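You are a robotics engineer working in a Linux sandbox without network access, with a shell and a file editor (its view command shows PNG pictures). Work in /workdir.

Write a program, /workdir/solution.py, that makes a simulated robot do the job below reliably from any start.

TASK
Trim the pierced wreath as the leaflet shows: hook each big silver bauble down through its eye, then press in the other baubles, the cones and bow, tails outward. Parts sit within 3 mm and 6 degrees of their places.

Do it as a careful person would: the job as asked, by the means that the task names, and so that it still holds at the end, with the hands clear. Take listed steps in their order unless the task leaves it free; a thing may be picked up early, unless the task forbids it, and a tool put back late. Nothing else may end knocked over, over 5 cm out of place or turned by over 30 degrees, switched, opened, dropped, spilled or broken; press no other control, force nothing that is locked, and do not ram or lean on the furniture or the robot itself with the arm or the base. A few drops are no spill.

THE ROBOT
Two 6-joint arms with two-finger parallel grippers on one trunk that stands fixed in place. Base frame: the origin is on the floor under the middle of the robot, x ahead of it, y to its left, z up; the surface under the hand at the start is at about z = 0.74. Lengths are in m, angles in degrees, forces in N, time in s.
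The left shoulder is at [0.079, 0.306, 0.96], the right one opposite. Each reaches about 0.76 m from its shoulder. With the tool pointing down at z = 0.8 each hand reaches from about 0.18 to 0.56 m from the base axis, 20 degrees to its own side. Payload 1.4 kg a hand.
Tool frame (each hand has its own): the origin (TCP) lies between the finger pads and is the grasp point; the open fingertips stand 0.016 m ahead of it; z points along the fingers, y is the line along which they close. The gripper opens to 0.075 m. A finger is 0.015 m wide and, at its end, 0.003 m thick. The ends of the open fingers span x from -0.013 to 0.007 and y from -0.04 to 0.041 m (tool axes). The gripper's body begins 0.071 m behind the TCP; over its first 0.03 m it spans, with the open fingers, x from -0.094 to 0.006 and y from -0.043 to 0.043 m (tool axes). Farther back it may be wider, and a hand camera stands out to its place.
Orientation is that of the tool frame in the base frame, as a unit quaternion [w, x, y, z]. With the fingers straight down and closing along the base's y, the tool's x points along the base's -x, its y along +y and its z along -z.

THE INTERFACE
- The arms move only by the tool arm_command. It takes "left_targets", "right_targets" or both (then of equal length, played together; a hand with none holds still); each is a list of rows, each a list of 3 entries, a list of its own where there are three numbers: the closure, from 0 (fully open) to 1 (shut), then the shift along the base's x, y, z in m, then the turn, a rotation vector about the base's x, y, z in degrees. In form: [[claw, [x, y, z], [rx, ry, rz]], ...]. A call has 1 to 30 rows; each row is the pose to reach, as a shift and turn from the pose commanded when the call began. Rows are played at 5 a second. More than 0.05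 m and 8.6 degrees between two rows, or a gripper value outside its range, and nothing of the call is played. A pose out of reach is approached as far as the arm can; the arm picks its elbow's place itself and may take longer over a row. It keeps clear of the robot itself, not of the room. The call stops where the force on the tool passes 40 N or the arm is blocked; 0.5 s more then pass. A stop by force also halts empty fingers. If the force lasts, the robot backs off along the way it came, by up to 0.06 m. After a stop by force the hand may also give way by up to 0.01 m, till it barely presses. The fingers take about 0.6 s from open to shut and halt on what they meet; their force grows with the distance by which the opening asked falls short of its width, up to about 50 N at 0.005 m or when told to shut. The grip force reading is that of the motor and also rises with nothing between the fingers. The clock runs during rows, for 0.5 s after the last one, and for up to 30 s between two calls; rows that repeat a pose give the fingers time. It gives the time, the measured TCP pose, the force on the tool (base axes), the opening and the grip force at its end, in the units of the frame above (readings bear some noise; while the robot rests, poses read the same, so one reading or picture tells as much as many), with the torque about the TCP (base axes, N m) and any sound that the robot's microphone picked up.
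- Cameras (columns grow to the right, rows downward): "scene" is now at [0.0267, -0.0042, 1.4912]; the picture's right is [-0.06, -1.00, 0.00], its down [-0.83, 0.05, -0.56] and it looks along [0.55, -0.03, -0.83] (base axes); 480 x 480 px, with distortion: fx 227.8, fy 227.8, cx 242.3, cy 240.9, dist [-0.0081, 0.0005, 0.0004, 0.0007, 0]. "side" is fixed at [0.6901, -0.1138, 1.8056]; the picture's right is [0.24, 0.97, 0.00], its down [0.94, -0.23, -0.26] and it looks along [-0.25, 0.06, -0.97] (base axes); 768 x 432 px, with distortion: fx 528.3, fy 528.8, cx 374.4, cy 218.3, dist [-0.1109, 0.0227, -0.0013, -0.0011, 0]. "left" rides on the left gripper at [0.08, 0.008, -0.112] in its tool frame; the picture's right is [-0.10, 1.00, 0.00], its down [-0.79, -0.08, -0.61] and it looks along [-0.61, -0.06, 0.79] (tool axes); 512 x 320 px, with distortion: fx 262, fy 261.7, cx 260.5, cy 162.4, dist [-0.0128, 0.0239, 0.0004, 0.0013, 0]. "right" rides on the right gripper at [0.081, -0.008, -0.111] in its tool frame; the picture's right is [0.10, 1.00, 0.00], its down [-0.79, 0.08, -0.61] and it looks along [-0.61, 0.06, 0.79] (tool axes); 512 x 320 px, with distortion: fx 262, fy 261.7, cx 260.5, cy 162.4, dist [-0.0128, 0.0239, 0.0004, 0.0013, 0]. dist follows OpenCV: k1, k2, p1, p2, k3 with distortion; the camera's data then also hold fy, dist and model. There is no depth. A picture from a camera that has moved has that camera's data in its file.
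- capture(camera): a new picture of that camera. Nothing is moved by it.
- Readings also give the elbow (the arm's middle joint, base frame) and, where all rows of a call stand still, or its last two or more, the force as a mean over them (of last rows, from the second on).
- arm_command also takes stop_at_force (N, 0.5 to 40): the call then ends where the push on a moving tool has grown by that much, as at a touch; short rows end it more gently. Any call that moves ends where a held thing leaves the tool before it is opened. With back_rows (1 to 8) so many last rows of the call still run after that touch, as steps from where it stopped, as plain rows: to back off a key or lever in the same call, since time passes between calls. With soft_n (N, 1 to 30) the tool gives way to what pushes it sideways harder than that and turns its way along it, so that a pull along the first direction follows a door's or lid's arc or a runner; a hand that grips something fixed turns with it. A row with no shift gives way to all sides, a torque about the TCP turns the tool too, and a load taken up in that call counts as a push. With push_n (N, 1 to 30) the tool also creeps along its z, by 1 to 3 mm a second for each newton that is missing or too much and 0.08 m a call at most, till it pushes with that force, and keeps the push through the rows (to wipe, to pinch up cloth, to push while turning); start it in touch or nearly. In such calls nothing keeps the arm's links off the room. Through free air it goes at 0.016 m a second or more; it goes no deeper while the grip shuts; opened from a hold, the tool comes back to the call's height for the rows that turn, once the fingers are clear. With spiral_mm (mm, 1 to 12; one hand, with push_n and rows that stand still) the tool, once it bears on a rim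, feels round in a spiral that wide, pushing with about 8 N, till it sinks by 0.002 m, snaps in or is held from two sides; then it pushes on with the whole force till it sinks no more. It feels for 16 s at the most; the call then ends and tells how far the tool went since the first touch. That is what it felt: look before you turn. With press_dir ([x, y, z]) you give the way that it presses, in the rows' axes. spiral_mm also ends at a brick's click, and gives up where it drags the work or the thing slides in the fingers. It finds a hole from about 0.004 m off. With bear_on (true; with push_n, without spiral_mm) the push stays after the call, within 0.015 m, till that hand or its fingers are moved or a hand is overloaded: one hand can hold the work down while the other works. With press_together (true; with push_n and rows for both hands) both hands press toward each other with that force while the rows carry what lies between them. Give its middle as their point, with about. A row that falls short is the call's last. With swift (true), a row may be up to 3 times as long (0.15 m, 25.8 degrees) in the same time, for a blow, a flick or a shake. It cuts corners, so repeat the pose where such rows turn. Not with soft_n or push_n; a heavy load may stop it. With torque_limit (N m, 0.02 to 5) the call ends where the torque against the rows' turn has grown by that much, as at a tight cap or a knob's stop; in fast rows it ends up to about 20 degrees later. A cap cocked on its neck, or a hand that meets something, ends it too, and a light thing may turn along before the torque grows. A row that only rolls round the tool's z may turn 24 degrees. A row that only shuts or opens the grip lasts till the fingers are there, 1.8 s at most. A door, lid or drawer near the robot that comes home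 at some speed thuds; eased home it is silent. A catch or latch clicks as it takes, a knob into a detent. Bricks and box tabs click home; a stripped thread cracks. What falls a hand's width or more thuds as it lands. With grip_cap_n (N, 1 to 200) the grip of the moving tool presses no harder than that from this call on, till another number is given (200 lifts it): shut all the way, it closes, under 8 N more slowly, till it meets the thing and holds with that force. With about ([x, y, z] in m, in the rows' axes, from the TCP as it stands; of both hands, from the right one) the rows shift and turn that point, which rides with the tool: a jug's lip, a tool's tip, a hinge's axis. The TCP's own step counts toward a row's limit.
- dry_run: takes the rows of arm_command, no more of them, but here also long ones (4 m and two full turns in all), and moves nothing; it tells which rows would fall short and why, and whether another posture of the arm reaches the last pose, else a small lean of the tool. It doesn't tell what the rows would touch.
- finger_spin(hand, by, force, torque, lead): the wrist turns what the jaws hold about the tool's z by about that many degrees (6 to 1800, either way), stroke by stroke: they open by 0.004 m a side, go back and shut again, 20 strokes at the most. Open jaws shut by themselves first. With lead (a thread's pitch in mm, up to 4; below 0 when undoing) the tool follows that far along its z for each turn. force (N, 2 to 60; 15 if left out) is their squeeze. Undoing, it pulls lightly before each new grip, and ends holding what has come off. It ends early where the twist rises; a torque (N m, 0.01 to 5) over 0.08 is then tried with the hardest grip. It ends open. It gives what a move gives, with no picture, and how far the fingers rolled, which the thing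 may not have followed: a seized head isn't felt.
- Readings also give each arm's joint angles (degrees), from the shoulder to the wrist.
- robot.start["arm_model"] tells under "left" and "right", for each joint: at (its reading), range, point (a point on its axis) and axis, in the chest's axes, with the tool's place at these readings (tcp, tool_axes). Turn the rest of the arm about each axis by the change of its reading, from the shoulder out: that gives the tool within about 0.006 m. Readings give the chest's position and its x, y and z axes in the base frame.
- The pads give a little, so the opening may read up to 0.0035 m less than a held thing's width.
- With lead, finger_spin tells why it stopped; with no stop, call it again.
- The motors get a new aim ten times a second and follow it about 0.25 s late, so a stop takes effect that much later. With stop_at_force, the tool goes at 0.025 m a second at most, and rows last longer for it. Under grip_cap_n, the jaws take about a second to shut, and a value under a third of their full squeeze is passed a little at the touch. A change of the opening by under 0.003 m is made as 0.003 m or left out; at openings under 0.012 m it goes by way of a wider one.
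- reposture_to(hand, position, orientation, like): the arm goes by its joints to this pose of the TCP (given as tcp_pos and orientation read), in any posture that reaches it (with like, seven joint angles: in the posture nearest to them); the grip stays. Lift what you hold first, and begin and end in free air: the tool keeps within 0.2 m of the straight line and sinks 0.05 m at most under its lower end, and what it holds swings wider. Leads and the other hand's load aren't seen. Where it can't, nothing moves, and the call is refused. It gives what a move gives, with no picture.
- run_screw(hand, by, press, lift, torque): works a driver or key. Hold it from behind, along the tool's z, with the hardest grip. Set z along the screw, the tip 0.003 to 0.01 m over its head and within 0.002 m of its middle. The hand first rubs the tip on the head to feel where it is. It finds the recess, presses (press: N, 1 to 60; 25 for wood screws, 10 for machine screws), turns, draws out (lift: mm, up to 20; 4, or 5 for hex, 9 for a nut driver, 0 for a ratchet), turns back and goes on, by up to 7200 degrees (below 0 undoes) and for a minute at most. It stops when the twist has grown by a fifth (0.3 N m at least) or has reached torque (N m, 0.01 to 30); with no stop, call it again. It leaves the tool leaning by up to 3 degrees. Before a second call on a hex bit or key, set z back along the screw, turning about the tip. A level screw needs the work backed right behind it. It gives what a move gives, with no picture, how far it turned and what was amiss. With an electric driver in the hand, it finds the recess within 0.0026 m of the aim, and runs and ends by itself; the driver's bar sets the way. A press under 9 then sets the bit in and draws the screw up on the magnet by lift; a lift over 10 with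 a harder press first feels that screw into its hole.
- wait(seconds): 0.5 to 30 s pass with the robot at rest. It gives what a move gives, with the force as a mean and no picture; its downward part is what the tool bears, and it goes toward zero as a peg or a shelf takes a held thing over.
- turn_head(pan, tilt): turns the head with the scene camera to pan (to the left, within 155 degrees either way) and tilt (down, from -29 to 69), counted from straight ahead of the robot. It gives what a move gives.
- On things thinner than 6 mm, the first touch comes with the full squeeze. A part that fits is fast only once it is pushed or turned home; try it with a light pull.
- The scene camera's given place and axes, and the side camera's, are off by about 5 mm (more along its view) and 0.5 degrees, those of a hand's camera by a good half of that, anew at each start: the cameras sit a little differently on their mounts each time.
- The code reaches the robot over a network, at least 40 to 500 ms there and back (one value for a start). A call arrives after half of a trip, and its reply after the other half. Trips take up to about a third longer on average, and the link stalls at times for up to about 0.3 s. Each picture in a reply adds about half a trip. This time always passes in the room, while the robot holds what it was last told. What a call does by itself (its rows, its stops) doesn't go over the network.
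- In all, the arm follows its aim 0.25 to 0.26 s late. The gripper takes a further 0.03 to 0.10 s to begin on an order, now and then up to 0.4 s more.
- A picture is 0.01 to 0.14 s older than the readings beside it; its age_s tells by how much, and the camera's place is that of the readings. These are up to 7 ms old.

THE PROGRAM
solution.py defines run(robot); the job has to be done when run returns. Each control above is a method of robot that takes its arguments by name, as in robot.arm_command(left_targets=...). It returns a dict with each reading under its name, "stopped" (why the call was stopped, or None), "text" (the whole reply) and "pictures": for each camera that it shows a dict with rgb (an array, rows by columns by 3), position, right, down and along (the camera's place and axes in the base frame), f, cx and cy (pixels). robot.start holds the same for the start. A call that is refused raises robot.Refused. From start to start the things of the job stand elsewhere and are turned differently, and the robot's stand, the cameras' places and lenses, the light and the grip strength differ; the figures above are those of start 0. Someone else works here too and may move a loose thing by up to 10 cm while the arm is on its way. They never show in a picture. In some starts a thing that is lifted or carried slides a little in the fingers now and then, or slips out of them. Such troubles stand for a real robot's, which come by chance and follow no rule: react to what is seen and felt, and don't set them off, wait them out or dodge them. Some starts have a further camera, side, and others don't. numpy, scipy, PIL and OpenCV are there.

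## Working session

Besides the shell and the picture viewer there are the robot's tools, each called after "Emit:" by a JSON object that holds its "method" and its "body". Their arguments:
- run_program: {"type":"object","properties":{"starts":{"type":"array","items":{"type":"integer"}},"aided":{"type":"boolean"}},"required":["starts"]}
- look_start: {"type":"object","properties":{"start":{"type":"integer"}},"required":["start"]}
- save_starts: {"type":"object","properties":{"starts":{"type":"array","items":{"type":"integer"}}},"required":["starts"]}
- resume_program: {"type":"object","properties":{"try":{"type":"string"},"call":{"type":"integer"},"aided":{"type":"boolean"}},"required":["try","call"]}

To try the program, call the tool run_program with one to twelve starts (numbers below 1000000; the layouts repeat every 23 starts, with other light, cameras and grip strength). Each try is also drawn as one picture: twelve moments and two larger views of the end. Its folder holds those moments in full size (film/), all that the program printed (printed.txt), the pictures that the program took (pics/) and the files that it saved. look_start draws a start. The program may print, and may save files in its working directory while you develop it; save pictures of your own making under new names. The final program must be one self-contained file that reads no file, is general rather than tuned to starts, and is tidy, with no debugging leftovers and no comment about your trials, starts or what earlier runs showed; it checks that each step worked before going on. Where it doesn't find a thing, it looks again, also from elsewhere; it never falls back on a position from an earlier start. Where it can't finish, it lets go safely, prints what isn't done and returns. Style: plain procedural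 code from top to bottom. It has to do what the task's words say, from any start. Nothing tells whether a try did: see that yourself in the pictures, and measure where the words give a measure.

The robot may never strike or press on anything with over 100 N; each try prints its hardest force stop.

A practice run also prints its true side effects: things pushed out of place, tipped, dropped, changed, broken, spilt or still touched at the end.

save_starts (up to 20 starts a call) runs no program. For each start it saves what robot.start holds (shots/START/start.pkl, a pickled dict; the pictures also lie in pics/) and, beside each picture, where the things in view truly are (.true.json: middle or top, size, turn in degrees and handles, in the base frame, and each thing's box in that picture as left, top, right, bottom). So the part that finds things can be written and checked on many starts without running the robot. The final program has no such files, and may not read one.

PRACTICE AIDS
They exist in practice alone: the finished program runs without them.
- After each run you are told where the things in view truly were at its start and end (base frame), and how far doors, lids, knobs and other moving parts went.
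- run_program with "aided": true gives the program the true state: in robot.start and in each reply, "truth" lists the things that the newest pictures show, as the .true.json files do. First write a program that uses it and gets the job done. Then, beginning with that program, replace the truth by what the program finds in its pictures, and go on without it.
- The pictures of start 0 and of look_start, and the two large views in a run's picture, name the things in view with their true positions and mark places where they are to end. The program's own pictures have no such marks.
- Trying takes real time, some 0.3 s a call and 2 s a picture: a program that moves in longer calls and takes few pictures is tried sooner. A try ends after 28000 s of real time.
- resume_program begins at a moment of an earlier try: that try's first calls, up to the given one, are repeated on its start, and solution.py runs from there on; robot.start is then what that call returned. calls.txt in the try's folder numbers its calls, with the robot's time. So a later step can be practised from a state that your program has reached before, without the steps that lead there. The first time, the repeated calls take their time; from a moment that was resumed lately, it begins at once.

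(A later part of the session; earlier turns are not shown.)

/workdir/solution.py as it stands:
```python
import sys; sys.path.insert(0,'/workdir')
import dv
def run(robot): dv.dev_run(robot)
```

```bash
cd /workdir && cat mont.py pics.py; ls runs/037_start0 | grep "^m_" | head -40
```

```text
import sys,glob,cv2,numpy as np
d=sys.argv[1]; pats=sys.argv[2:] or ['']
fs=sorted({f for p in pats for f in glob.glob(f'/workdir/runs/{d}/m_*{p}*.png')})
ims=[]
for f in fs:
    im=cv2.imread(f)
    for k in range(im.shape[1]//260):
        t=im[:,260*k:260*k+260].copy(); cv2.putText(t,f.split('/m_')[1][:-4]+' %d'%k,(3,12),0,.42,(0,255,255),1,cv2.LINE_AA); ims.append(t)
W=6
while len(ims)%W: ims.append(ims[0]*0)
cv2.imwrite('/workdir/v/a.png',np.vstack([np.hstack(ims[i:i+W]) for i in range(0,len(ims),W)]))
# pics.py RUN call call ... : montage of the pictures taken at (or next after) these calls
import sys,glob,cv2,os,numpy as np
d='/workdir/runs/'+sys.argv[1]; L=open(d+'/calls.txt').read().splitlines()
caps=[int(l.split()[0]) for l in L if l.split()[-1]=='capture']
fs=sorted(glob.glob(d+'/pics/*.png'),key=lambda f:int(os.path.basename(f).split('_')[0]))
fs=[f for f in fs if not os.path.basename(f).startswith('000_')]
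caps=caps[len(caps)-len(fs):] if len(caps)>=len(fs) else caps; fs=fs[len(fs)-len(caps):]
lo,hi=int(sys.argv[2]),int(sys.argv[3]); ims=[]
for c,f in zip(caps,fs):
    if lo<=c<=hi:
        im=cv2.imread(f); im=cv2.resize(im,(512,320)) if im.shape[:2]!=(320,512) else im
        im=(255*(im/255)**.8).astype(np.uint8); cv2.putText(im,'%d %s'%(c,os.path.basename(f)),(3,14),0,.5,(0,255,255),1,cv2.LINE_AA); ims.append(im)
while len(ims)%3: ims.append(ims[0]*0)
cv2.imwrite('/workdir/v/b.png',np.vstack([np.hstack(ims[i:i+3]) for i in range(0,len(ims),3)]))
m_0171_seen_silver.png
m_0194_hand_silver.png
m_0217_seen_silver.png
m_0223_seen_silver.png
m_0238_hand_silver.png
m_0242_hand_silver.png
m_0262_seen_silver.png
m_0267_seen_silver.png
m_0286_hand_silver.png
m_0311_seen_silver.png
m_0323_seen_hook.png
m_0345_hand_hook.png
m_0361_seen_hook.png
m_0381_hand_hook.png
m_0404_seen_hook.png
m_0425_hand_hook.png
m_0435_hand_hook.png
m_0446_hand_hook.png
m_0452_hand_hook.png
m_0473_hand_hook.png
m_0478_hand_hook.png
m_0527_hand_hook.png
m_0531_hand_hook.png
m_0554_seen_hook.png
m_0577_hand_hook.png
m_0594_seen_hook.png
m_0620_hand_hook.png
m_0630_hand_hook.png
m_0656_seen_hook.png
m_0671_hand_hook.png
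m_0695_seen_hook.png
m_0722_seen_hook.png
m_0747_hand_hook.png
m_0763_seen_hook.png
m_0790_hand_hook.png
m_0814_seen_hook.png
m_0831_hand_hook.png
m_0847_lost_hook.png
m_0852_seen_hook.png
m_0868_hand_hook.png
```

```bash
cd /workdir && ls && wc -l src/*.py && cat build.py && cat ed.py
```

```text
__pycache__
build.py
cal17.pkl
cal22.pkl
cal4.pkl
cal8.pkl
core.py
crops.py
cue.py
d2.py
dev.py
dv.py
e1.py
e2.py
e3.py
e4.py
e5.py
e6.py
ed.py
fr.py
gr.py
kin.py
lay.py
lg.py
lib.py
lint.py
mont.py
o.py
off.py
pics
pics.py
rec.py
runs
shots
shp.py
solution.py
src
start0
summ.py
t1.py
t10.py
t11.py
t12.py
t13.py
t14.py
t15.py
t16.py
t17.py
t18.py
t19.py
t2.py
t20.py
t21.py
t3.py
t30.py
t31.py
t32.py
t33.py
t34.py
t35.py
t36.py
t37.py
t4.py
t40.py
t5.py
t6.py
t7.py
t8.py
t9.py
up.py
v
vis0.py
wm1.py
wm2.py
wm3.py
wm4.py
wm5.py
wm6.py
wreath_mean.npy
wviews.pkl
   451 src/a_base.py
   451 src/b_wreath.py
    75 src/c_room.py
    97 src/d_shapes.py
   239 src/e_fit.py
   179 src/f_find.py
   122 src/g_hands.py
   316 src/h_plan.py
   391 src/i_carry.py
   213 src/j_job.py
  2534 total
import glob,sys
def source(): return ''.join(open(f).read() for f in sorted(glob.glob('/workdir/src/[a-z]_*.py')))
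DEV='''

np.set_printoptions(precision=2,suppress=True,linewidth=200)
KIND={'big eyed bauble':'silver','beaded wreath hook':'hook','capless red bauble':'red','capless gold bauble':'gold','stemmed pine cone':'cone','velvet bow':'bow'}
import builtins,os
say=builtins.print
if '/runs/' in os.getcwd() or os.environ.get('QUIET') or not os.getcwd().startswith('/workdir'):
    def print(*a,**k):
        with open('log.txt' if not os.environ.get('QUIET') else '/dev/null','a') as f: builtins.print(*a,**k,file=f)
def dev_truth(part):
    T=[t for t in getattr(world.robot,'truth',None) or [] if KIND.get(t['name'])==part.kind]
    if not T: return ''
    t=min(T,key=lambda t:norm(np.array(t['centre'])-part.pose[:3,3])); return 'TRUE',t['centre'],round(t['yaw'],1),t['tilt']
def dev_checkpoint():
    import rec,sys
    take_readings(world.robot.wait(seconds=.5)); rec.checkpoint(sys.modules[__name__],'ck_%d.pkl'%world.robot.n,None,0)
def dev_show(arm,t=''):
    print('  ',t,'t=%.0f n=%d'%(world.robot.clock,world.robot.n),'tool',tool_of(arm)[:3,3]*1e3,'F',arm.force,'gap %.1f'%(arm.gap*1e3),world.heard.replace('None','').split())
def dev_mark(name,part,T,extra=None):
    import rec,sys
    if world.robot is None: return
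    rec.checkpoint(sys.modules[__name__],'d_%04d_%s_%s.pkl'%(world.robot.n,name,part.kind),(part,T,extra,getattr(world.robot,'truth',None)),part)
    ims=[]
    for v in part.views:
        u=project(v,T[None,:3,3])[0]; r=.055/norm(T[:3,3]-v.pose[:3,3])*v.focal[0]; k=130/r; M=np.array([[k,0,130-k*u[0]],[0,k,130-k*u[1]]])
        c=cv2.warpAffine((255*np.clip((v.rgb-12)/255,0,1)**.8*(.7+.3*v.free[...,None])).astype(np.uint8),M,(260,260),flags=cv2.INTER_CUBIC)
        p,n,_=outline(part.shape,v,T)
        for x in project(v,carry(T,p))@M[:,:2].T+M[:,2]: cv2.circle(c,tuple(np.round(x*16).astype(int)),8,(0,255,0),-1,cv2.LINE_AA,4)
        ims.append(c)
    cv2.imwrite('m_%04d_%s_%s.png'%(world.robot.n,name,part.kind),np.hstack(ims)[:,:,::-1])
'''
if __name__=='__main__':
    open('/workdir/core.py','w').write(source()+DEV)
    if 'final' in sys.argv: open('/workdir/solution.py','w').write(''.join(l for l in source().splitlines(True) if not l.rstrip().endswith('#D')))
def sub(f,a,b):
    f='/workdir/src/'+f; s=open(f).read(); assert s.count(a)==1,(f,a,s.count(a)); open(f,'w').write(s.replace(a,b))
def span(f,a,b,new):
    f='/workdir/src/'+f; s=open(f).read(); i=s.index(a); j=s.index(b,i+1) if b else len(s); open(f,'w').write(s[:i]+new+s[j:])
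```

```bash
cd /workdir && cat src/a_base.py
```

```text
"""Trim the pierced wreath as the leaflet shows.

The arms are first calibrated against the wreath's own hole pattern. Every part is then found
by fitting its shape to the edges in the hand cameras' pictures, carried to its place (set down
and taken anew on the way where one grip cannot do it), pressed home and checked.
Lengths are in metres, angles in radians and poses are 4x4 matrices in the base frame.
"""
import itertools
from collections import Counter
from functools import partial
from types import SimpleNamespace as Record

import cv2
import numpy as np
from scipy.spatial import ConvexHull
from scipy.spatial.transform import Rotation

MM, DEG = 0.001, np.pi / 180
UP = np.array([0.0, 0.0, 1.0])
TABLE = 0.74
random = np.random.default_rng(0)
world = Record(robot=None, arms={}, wreath=None, boxes={}, parts=[], heard="", current=None,
               floor=TABLE + 0.08, wreath_sure=False, steps=Counter())


class Trouble(Exception):
    """A step did not work out and has to be planned anew."""


class WreathLost(Trouble):
    """The wreath has to be found anew."""


# ---------------------------------------------------------------- poses

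def pose(position=(0, 0, 0), rotation=np.eye(3)):
    position, rotation = np.asarray(position, float), np.asarray(rotation, float)
    T = np.zeros(np.broadcast_shapes(position.shape[:-1], rotation.shape[:-2]) + (4, 4))
    T[..., :3, :3], T[..., :3, 3], T[..., 3, 3] = rotation, position, 1
    return T


def turn(axis, angle):
    """A turn about the x, y or z axis (0, 1, 2)."""
    i, j = (axis + 1) % 3, (axis + 2) % 3
    T = np.zeros(np.shape(angle) + (4, 4)) + np.eye(4)
    T[..., i, i] = T[..., j, j] = np.cos(angle)
    T[..., j, i], T[..., i, j] = np.sin(angle), -np.sin(angle)
    return T


def rotation(vector):
    vector = np.array(vector, float)
    return Rotation.from_rotvec(vector.reshape(-1, 3)).as_matrix().reshape(vector.shape + (3,))


def inverse(T):
    R = np.swapaxes(T[..., :3, :3], -1, -2)
    return pose(-(R @ T[..., :3, 3:])[..., 0], R)


def nudged(T, step):
    """T shifted by step[:3] and turned about its own origin by step[3:], in the outer axes."""
    step = np.asarray(step, float)
    return pose(T[..., :3, 3] + step[..., :3], rotation(step[..., 3:]) @ T[..., :3, :3])


def difference(A, B):
    """The step that nudges B to A."""
    R = A[..., :3, :3] @ np.swapaxes(B[..., :3, :3], -1, -2)
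    spin = Rotation.from_matrix(R.reshape(-1, 3, 3)).as_rotvec().reshape(R.shape[:-1])
    return np.concatenate([A[..., :3, 3] - B[..., :3, 3], spin], -1)


def shifted(T, shift):
    return pose(shift) @ T


def carry(T, points):
    return points @ np.swapaxes(T[..., :3, :3], -1, -2) + T[..., None, :3, 3]


def norm(v):
    return np.sqrt((v * v).sum(-1))


def unit(v):
    return v / (norm(v)[..., None] + 1e-12)


def heading(v):
    return np.arctan2(v[..., 1], v[..., 0])


def polar(radius, angle, z=0.0):
    return np.stack(np.broadcast_arrays(radius * np.cos(angle), radius * np.sin(angle), z), -1)


# ---------------------------------------------------------------- the arms' geometry

LINKS = pose([[0, 0, 0], [0.02, 0, 0], [0, 0, 0.264], [0.245, 0, 0.06], [0, 0, -0.074], [0, 0, 0]])
AXES = (2, 1, 1, 1, 0, 2)
ZEROS = np.array([0, 0, -90, -90, 0, 0]) * DEG
FLANGE = turn(1, np.pi) @ pose([0.044, 0, 0.1663])
LIMITS = np.array([[-130, -80, 29, -87, -87, -117], [130, 115, 172, 87, 87, 117]]) * DEG
MASSES = np.array([0, 1.47, 0.98, 0.47, 0.4, 0.75])
MASS_CENTRES = np.array([[0, 0, 0], [0, 0, 0.13], [0.125, 0, 0.05], [0, 0, -0.055], [0, 0, 0], [-0.02, 0, -0.07]])
STIFFNESS = np.array([80, 80, 80, 10, 10, 10.0])
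MOUNTS = {"left": pose([0.0801, 0.0077, -0.111], rotation(np.array([-28.5, -31.47, 91.7]) * DEG)),
          "right": pose([0.0801, -0.0077, -0.1114], rotation(np.array([-30.6, -27.75, 81.1]) * DEG))}
OPENING = 0.075
BACKLASH, UNLOADED = 0.14 * DEG, np.array([1, 0, 0, 0, 1, 1], bool)

# What the readings miss: joint zeros, sag under load, backlash, the arm's foot, the camera's mount.
ERROR_MEAN = np.r_[np.zeros(6), np.full(3, 0.3 * DEG), -0.2 * DEG, np.full(5, -0.07 * DEG), np.zeros(4), -0.7 * DEG,
                   np.zeros(7)]
ERROR_SPREAD = np.r_[np.array([1, 1, 1, 3, 3, 3]) * DEG, np.full(3, 0.2 * DEG), np.full(6, 0.07 * DEG),
                     np.array([6, 5, 4]) * MM, np.array([0.4, 0.5, 0.01]) * DEG, np.full(3, 2 * MM),
                     np.full(3, 0.3 * DEG)]


def chain(arm, q):
    """The frames of the six links."""
    T, frames = pose(arm.shoulder), []
    for j in range(6):
        T = T @ LINKS[j] @ turn(AXES[j], q[..., j] + ZEROS[j])
        frames.append(T)
    return np.stack(frames, -3)


def forward(arm, q):
    return chain(arm, q)[..., 5, :, :] @ FLANGE


def backward(arm, T):
    """The joint angles of a tool pose, NaN where it is out of reach."""
    T = T @ inverse(FLANGE)
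    wrist = T[..., :3, 3] - arm.shoulder
    swing = heading(wrist)
    M = turn(2, -swing) @ T
    pitch = np.arctan2(M[..., 0, 2], M[..., 2, 2])
    out = norm(wrist[..., :2]) - 0.02 + 0.074 * np.sin(pitch)
    up = wrist[..., 2] + 0.074 * np.cos(pitch)
    upper, fore = 0.264, np.hypot(0.245, 0.06)
    cosine = (out ** 2 + up ** 2 - upper ** 2 - fore ** 2) / (2 * upper * fore)
    bend = np.arccos(np.where(np.abs(cosine) < 1, cosine, np.nan))
    shoulder = np.arctan2(out, up) - np.arctan2(fore * np.sin(bend), upper + fore * cosine)
    elbow = bend + np.arctan2(0.06, 0.245)
    return np.stack([swing, shoulder, elbow, pitch + np.pi - shoulder - elbow,
                     np.arcsin(np.clip(-M[..., 1, 2], -1, 1)), np.arctan2(M[..., 1, 0], M[..., 1, 1])], -1)


def joint_axes(frames):
    return np.stack([frames[..., j, :3, AXES[j]] for j in range(6)], -2)


def jacobian(arm, q, point):
    frames = chain(arm, q)
    axes = joint_axes(frames)
    columns = np.concatenate([np.cross(axes, point[..., None, :] - frames[..., :3, 3]), axes], -1)
    return np.swapaxes(columns, -1, -2)


def weight_torque(arm, q):
    frames = chain(arm, q)
    centres = carry(frames, MASS_CENTRES[:, None])[..., 0, :]
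    moment = np.cumsum((MASSES[:, None] * centres)[..., ::-1, :], -2)[..., ::-1, :]
    moment = moment - np.cumsum(MASSES[::-1])[::-1, None] * frames[..., :3, 3]
    return (np.cross(moment, -9.81 * UP) * joint_axes(frames)).sum(-1)


def joint_error(arm, q, lean, errors):
    sag = np.zeros(np.broadcast_shapes(q.shape, errors.shape[:-1] + (6,)))
    sag[..., 1:4] = errors[..., 6:9] * weight_torque(arm, q)[..., 1:4] / [6, 5, 1]
    return errors[..., :6] + sag + errors[..., 9:15] * lean


def foot_error(arm, errors):
    step = errors[..., 15:21] + errors[..., 3:4] * [0.22, 0, 0, 0, 0, 0]
    return nudged(pose(arm.shoulder), step) @ pose(-arm.shoulder)


def true_tool(arm, q, lean=0.0, errors=None):
    """Where the tool truly is at the joint readings q; lean is the side on which the backlash lies."""
    errors = arm.errors if errors is None else errors
    return foot_error(arm, errors) @ forward(arm, q + joint_error(arm, q, lean, errors))


def mount(arm, errors=None):
    return nudged(MOUNTS[arm.name], (arm.errors if errors is None else errors)[..., 21:])


def joints_for(arm, T, lean=0.0):
    """The joint readings at which the tool truly is at T."""
    q = backward(arm, inverse(foot_error(arm, arm.errors)) @ T)
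    return q - joint_error(arm, q, lean, arm.errors)


def joint_room(q):
    """The least distance to a joint's limit; negative where q cannot be reached."""
    return np.nan_to_num(np.minimum(q - LIMITS[0], LIMITS[1] - q).min(-1), nan=-1.0)


# ---------------------------------------------------------------- keeping clear of things

FINGER_Z = np.array([-60, -51, -48, -42, -31, -20, -10, -2, 4, 9, 13, 16]) * MM
FINGER_FRONT = np.array([-96, -96, -80, -65, -50, -40, -30, -22.5, -17, -12.5, -9.5, -7]) * MM
FINGER_THICKNESS = np.array([23, 23, 21, 19, 14.5, 10.5, 7, 5.3, 4.3, 3.6, 3, 2.6]) * MM
FINGER_BACK = 7.5 * MM
FINGER_POINTS = np.array([[x, y, z, max(0, -z) / 15]
                          for z, front, thickness in zip(FINGER_Z, FINGER_FRONT, FINGER_THICKNESS)
                          for x in np.linspace(front, FINGER_BACK, 4 if z > 0 else 6) for y in (0, thickness)])
BODY_POINTS = np.array([[x, y, -70, 15] for x in np.linspace(-87, -3, 6) for y in np.linspace(-33, 33, 5)]
                       + [[-44, 0, z, 36] for z in (-110, -140, -170)] + [[x, 0, -125, 12] for x in (5, 25, 45, 65)]
                       + [[86, y, -120, 20] for y in (-8, 8)]) * MM
LINK_POINTS = [(2, [0, 0, 0], 0.055), (2, [0.07, 0, 0.055], 0.05), (2, [0.16, 0, 0.06], 0.045),
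               (3, [0, 0, 0], 0.05), (3, [0.035, 0, -0.074], 0.04), (3, [0.065, 0, -0.074], 0.04)]
TRUNK = (pose([0.05, 0, 0.835]), np.array([0.127, 0.44, 0.03]))
MAST = (pose([-0.03, 0, 1.2]), np.array([0.09, 0.09, 0.4]))
WREATH_TOP = 0.7692


def hand_spheres(gap):
    """The gripper at an opening as spheres (x, y, z, radius) in the tool frame."""
    shut = np.vstack([FINGER_POINTS, FINGER_POINTS * [1, -1, 1, 1], BODY_POINTS])
    sides = np.repeat([0.5, -0.5, 0], [len(FINGER_POINTS), len(FINGER_POINTS), len(BODY_POINTS)])
    return shut + np.multiply.outer(gap, sides[:, None] * [0, 1, 0, 0])


def placed(T, spheres):
    centres = carry(T, spheres[..., :3])
    return np.concatenate([centres, np.broadcast_to(spheres[..., 3:], centres.shape[:-1] + (1,))], -1)


def arm_spheres(arm, q, gap, load=None):
    frames, tool = chain(arm, q), true_tool(arm, q)
    links = [placed(frames[..., j, :, :], np.array([[*centre, radius]])) for j, centre, radius in LINK_POINTS]
    held = [] if load is None else [placed(tool, load)]
    return np.concatenate(links + [placed(tool, hand_spheres(gap))] + held, -2)


def part_spheres(but=None):
    """The spheres of each part that is not in a hand."""
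    return [placed(part.pose, part.shape.spheres) for part in world.parts if part is not but and not part.holder]


def distance_to_spheres(points, spheres):
    squares = (points ** 2).sum(1)[:, None] + (spheres[:, :3] ** 2).sum(1) - 2 * points @ spheres[:, :3].T
    return (np.sqrt(np.abs(squares)) - spheres[:, 3]).min(1)


def distance_to_box(points, box):
    outside = np.abs((points - box[0][:3, 3]) @ box[0][:3, :3]) - box[1]
    return norm(np.maximum(outside, 0)) + np.minimum(outside.max(-1), 0)


def distance_to_wreath(points):
    radius = norm(points[..., :2] - world.wreath[:2, 3])
    side, above = np.abs(radius - 0.1135) - 0.04, points[..., 2] - WREATH_TOP + 0.014
    return np.hypot(np.maximum(side, 0), np.maximum(above, 0)) - 0.014


def distance_to_room(points, parts, far=0.03):
    """How far points are from the fixed things, the wreath and the spheres of the given parts, up to far."""
    distance, columns = np.full(len(points), far), np.ascontiguousarray(points.T)
    things = [(T[:3, 3], np.abs(T[:3, :3]) @ half, partial(distance_to_box, box=(T, half)))
              for T, half in (TRUNK, MAST, *world.boxes.values())]
    things += [(spheres[0, :3], (np.abs(spheres[:, :3] - spheres[0, :3]) + spheres[:, 3:]).max(0),
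                partial(distance_to_spheres, spheres=spheres)) for spheres in parts]
    if world.wreath is not None:
        things.append((world.wreath[:3, 3], np.array([0.17, 0.17, 0.001]) + UP * 0.015, distance_to_wreath))
    for centre, half, measure in things:
        near = np.flatnonzero(np.abs(columns[1] - centre[1]) < half[1] + far)
        for axis in (2, 0):
            near = near[np.abs(columns[axis, near] - centre[axis]) < half[axis] + far]
        if len(near):
            distance[near] = np.minimum(distance[near], measure(points[near]))
    return distance


def distance_to_arm(points, arm):
    body = arm_spheres(arm, arm.q, arm.gap, load_spheres(arm))
    return distance_to_spheres(points, body[(body[:, 3] > 0.005) | (np.arange(len(body)) % 5 == 0)] + [0, 0, 0, 0.025])


def margins(spheres, arm):
    """How far each set of an arm's spheres keeps from the floor set for it, and from the room and the other arm."""
    points = spheres[..., :3].reshape(-1, 3)
    around = np.minimum(distance_to_room(points, part_spheres(), 0.1), distance_to_arm(points, other_arm(arm)))
    return (np.reshape([points[:, 2] - world.floor, around], (2,) + spheres.shape[:-1]) - spheres[..., 3]).min(-1)


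def load_spheres(arm):
    held = [placed(part.in_hand, part.shape.spheres) for part in world.parts if part.holder is arm]
    return held[0] if held else None


def room_at(arm, q):
    return margins(arm_spheres(arm, q, arm.gap, load_spheres(arm)), arm)


# ---------------------------------------------------------------- moving

def take_readings(reply):
    """Joint angles from the joint and tool readings together, which is finer than either."""
    for arm in world.arms.values():
        side = np.sign(arm.shoulder[1])
        read = np.array(reply[arm.name + "_joint angles"]) * DEG
        q = np.array([-side * read[0], read[1], read[3], read[4], side * (read[5] - np.pi / 2), side * read[6]])
        w, x, y, z = reply[arm.name + "_orientation"]
        tool = pose(reply[arm.name + "_tcp_pos"], Rotation.from_quat([x, y, z, w]).as_matrix())
        weights = np.repeat([1 / (0.1 * MM), 1 / (0.05 * DEG)], 3)
        A = np.vstack([jacobian(arm, q, tool[:3, 3]) * weights[:, None], np.eye(6) / (0.04 * DEG)])
        misfit = np.r_[difference(tool, forward(arm, q)) * weights, np.zeros(6)]
        q = q + np.linalg.lstsq(A, misfit, rcond=None)[0]
        if arm.q is None:
            arm.q = arm.aim = q
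        pushed = (arm.aim - q - arm.lag_bias) / (friction_lag(arm, q, 1) - arm.lag_bias)
        arm.q, arm.lean = q, np.clip(np.where(UNLOADED, arm.lean + (q - arm.q) / BACKLASH, pushed), -1, 1)
        arm.gap, arm.grip_force = reply[arm.name + "_finger_gap"], reply[arm.name + "_grasp_force"]
        arm.force = np.array(reply[arm.name + "_wrist_force"])
    world.heard += " " + str(reply.get("heard", ""))


def friction_lag(arm, q, way):
    """How far the aim has to lead each joint for it to slide in the given way (+1 or -1)."""
    load = np.abs(weight_torque(arm, q))
    band = ([0.2, 0.55, 0.35, 0.45, 0.6, 0.6] + load * [0, 0.1, 0.1, 0.25, 0.2, 0]) * DEG
    return arm.lag_bias + way * band * arm.lag_scale


def tool_of(arm):
    return true_tool(arm, arm.q, arm.lean)


def play(arm, aims, **options):
    """Send joint aims as rows; the arm's aim is taken up anew where the call is cut short."""
    aims = np.clip(aims, LIMITS[0] - 2 * DEG, LIMITS[1] + 2 * DEG)
    for first in range(0, len(aims), 30):
        steps = difference(forward(arm, aims[first:first + 30]), forward(arm, arm.aim))
        rows = [[arm.claw, step[:3].tolist(), (step[3:] / DEG).tolist()] for step in steps]
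        try:
            reply = world.robot.arm_command(**{arm.name + "_targets": rows}, **options)
        except world.robot.Refused as refusal:
            raise Trouble(f"the {arm.name} arm refused a move: {refusal}") from refusal
        before = arm.aim, arm.q, tool_of(arm)  #D
        arm.aim = aims[first:first + 30][-1]
        take_readings(reply)
        if getattr(world, "verbose", 0): print("      n", world.robot.n, "daim", (arm.aim - before[0]) / DEG, "dq", (arm.q - before[1]) / DEG, "lag", (arm.aim - arm.q) / DEG, "d", (tool_of(arm) - before[2])[:3, 3] * 1e3)  #D
        short = [key for key in reply if "out of reach" in key]
        if reply["stopped"] or short:
            arm.aim = arm.q.copy()
            raise Trouble(f"the {arm.name} arm stopped: {reply['stopped'] or reply[short[0]]}")


def ramp(arm, start, end, pace=1.0):
    """Evenly spaced joint angles from start to end, each within a row's reach of the one before."""
    steps = np.diff(forward(arm, np.linspace(start, end, 9)), axis=0)
    length = max(norm(steps[:, :3, 3]).max() / 0.04, norm(steps[:, :3, :3].reshape(-1, 9)).max() / (10 * DEG))
    return list(np.linspace(start, end, int(8 * length / pace) + 2)[1:])


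def follow(arm, waypoints):
    """Pass through joint waypoints, leading each joint by its friction."""
    aims, q = [arm.aim], arm.q
    for goal in waypoints:
        way = np.sign(goal - q) * (np.abs(goal - q) > 0.1 * DEG)
        aims += ramp(arm, aims[-1], goal + friction_lag(arm, goal, way))
        arm.way, slid, q = way, np.abs(goal - q) > 2 * DEG, goal
    play(arm, aims[1:] + aims[-1:] * 2)
    for _ in range(2):
        if (np.abs(arm.aim - arm.q - arm.lag_bias) > friction_lag(arm, arm.q, 1.3) - arm.lag_bias + 0.3 * DEG).any():
            play(arm, aims[-1:] * 2)
    arm.lean, arm.leads = np.where(slid & UNLOADED, arm.way, arm.lean), np.zeros((3, 6))
    miss = np.clip(arm.aim - arm.q - friction_lag(arm, arm.q, arm.way), -0.5 * DEG, 0.5 * DEG) * slid
    arm.lag_bias = arm.lag_bias + 0.1 * miss * ~UNLOADED
    arm.lag_scale = np.clip(arm.lag_scale + 0.1 * miss * arm.way / DEG, 0.5, 1.8)


def route(arm, goal):
    """Waypoints on which the arm and what it holds keep clear of everything."""
    if joint_room(goal) < 0:
        raise Trouble(f"the {arm.name} arm does not reach")

    def length(a, b):
        return norm((b - a) * [1.5, 1.5, 1, 0.6, 0.6, 0.4])

    def free(i, j):
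        if (i, j) not in checked:
            path = np.linspace(nodes[i], nodes[j], int(length(nodes[i], nodes[j]) / (1.5 * DEG)) + 3)
            wanted = (ends + slopes * np.array([length(arm.q, path), length(goal, path)])).min(1)
            checked[i, j] = (room_at(arm, path) > np.minimum(wanted, 0.025) - 0.002).all()
        return checked[i, j]

    nodes, checked = [arm.q, goal], {}
    ends = np.minimum(room_at(arm, np.array(nodes)), 0.015)[..., None]
    slopes = 0.03 + 2 * np.maximum(-ends, 0)
    if free(0, 1):
        return [goal]
    for q in (arm.q, goal, (arm.q + goal) / 2):
        tool = true_tool(arm, q)
        nodes += [joints_for(arm, shifted(tool, rise * way)) for rise in (0.05, 0.11) for way in (UP, -tool[:3, 2])]
        nodes += [q - [0, lift * DEG, 0, 0, 0, 0] for lift in (12, 30)]
        nodes.append(np.r_[q[0], arm.park[1:4], 0, q[5]])
    usable = [i for i in range(2, len(nodes)) if joint_room(nodes[i]) > 0]
    paths = [(0, *via, 1) for count in (1, 2) for via in itertools.permutations(usable, count)]
    paths.sort(key=lambda path: sum(length(nodes[i], nodes[j]) + 0.05 for i, j in zip(path, path[1:])))
    for path in paths:
        if all(free(i, j) for i, j in zip(path, path[1:])):
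            return [nodes[i] for i in path[1:]]
    raise Trouble(f"no free way for the {arm.name} arm")


def travel(arm, goal):
    follow(arm, route(arm, goal))


def set_fingers(arm, gap, **options):
    arm.claw = float(np.clip(1 - gap / OPENING, 0, 1))
    play(arm, [arm.aim] * 4, **options)


def other_arm(arm):
    return world.arms["left" if arm.name == "right" else "right"]


def is_parked(arm):
    return np.abs(arm.q - arm.park).max() < 5 * DEG


def park(arm):
    if not is_parked(arm):
        travel(arm, arm.park)


def make_way(arm, goal):
    """Park the other arm if it is near the way of this one."""
    spheres = arm_spheres(arm, np.linspace(arm.q, goal, 8), arm.gap).reshape(-1, 4)
    if (distance_to_arm(spheres[:, :3], other_arm(arm)) - spheres[:, 3]).min() < 0.02:
        park(other_arm(arm))


def start_arms():
    for name, side in (("left", 1), ("right", -1)):
        world.arms[name] = Record(name=name, shoulder=np.array([0.06, 0.3 * side, 0.96]), errors=ERROR_MEAN.copy(),
                                  park=np.array([55 * side, -12, 100, 75, 0, 0]) * DEG, claw=0.0, q=None,
                                  way=np.zeros(6), lean=np.zeros(6), leads=np.zeros((3, 6)),
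                                  lag_bias=np.zeros(6), lag_scale=np.ones(6), gains=np.ones(3, np.float32))
    take_readings(world.robot.start)
    for arm in world.arms.values():
        make_view(world.robot.start["pictures"][arm.name], arm)
```

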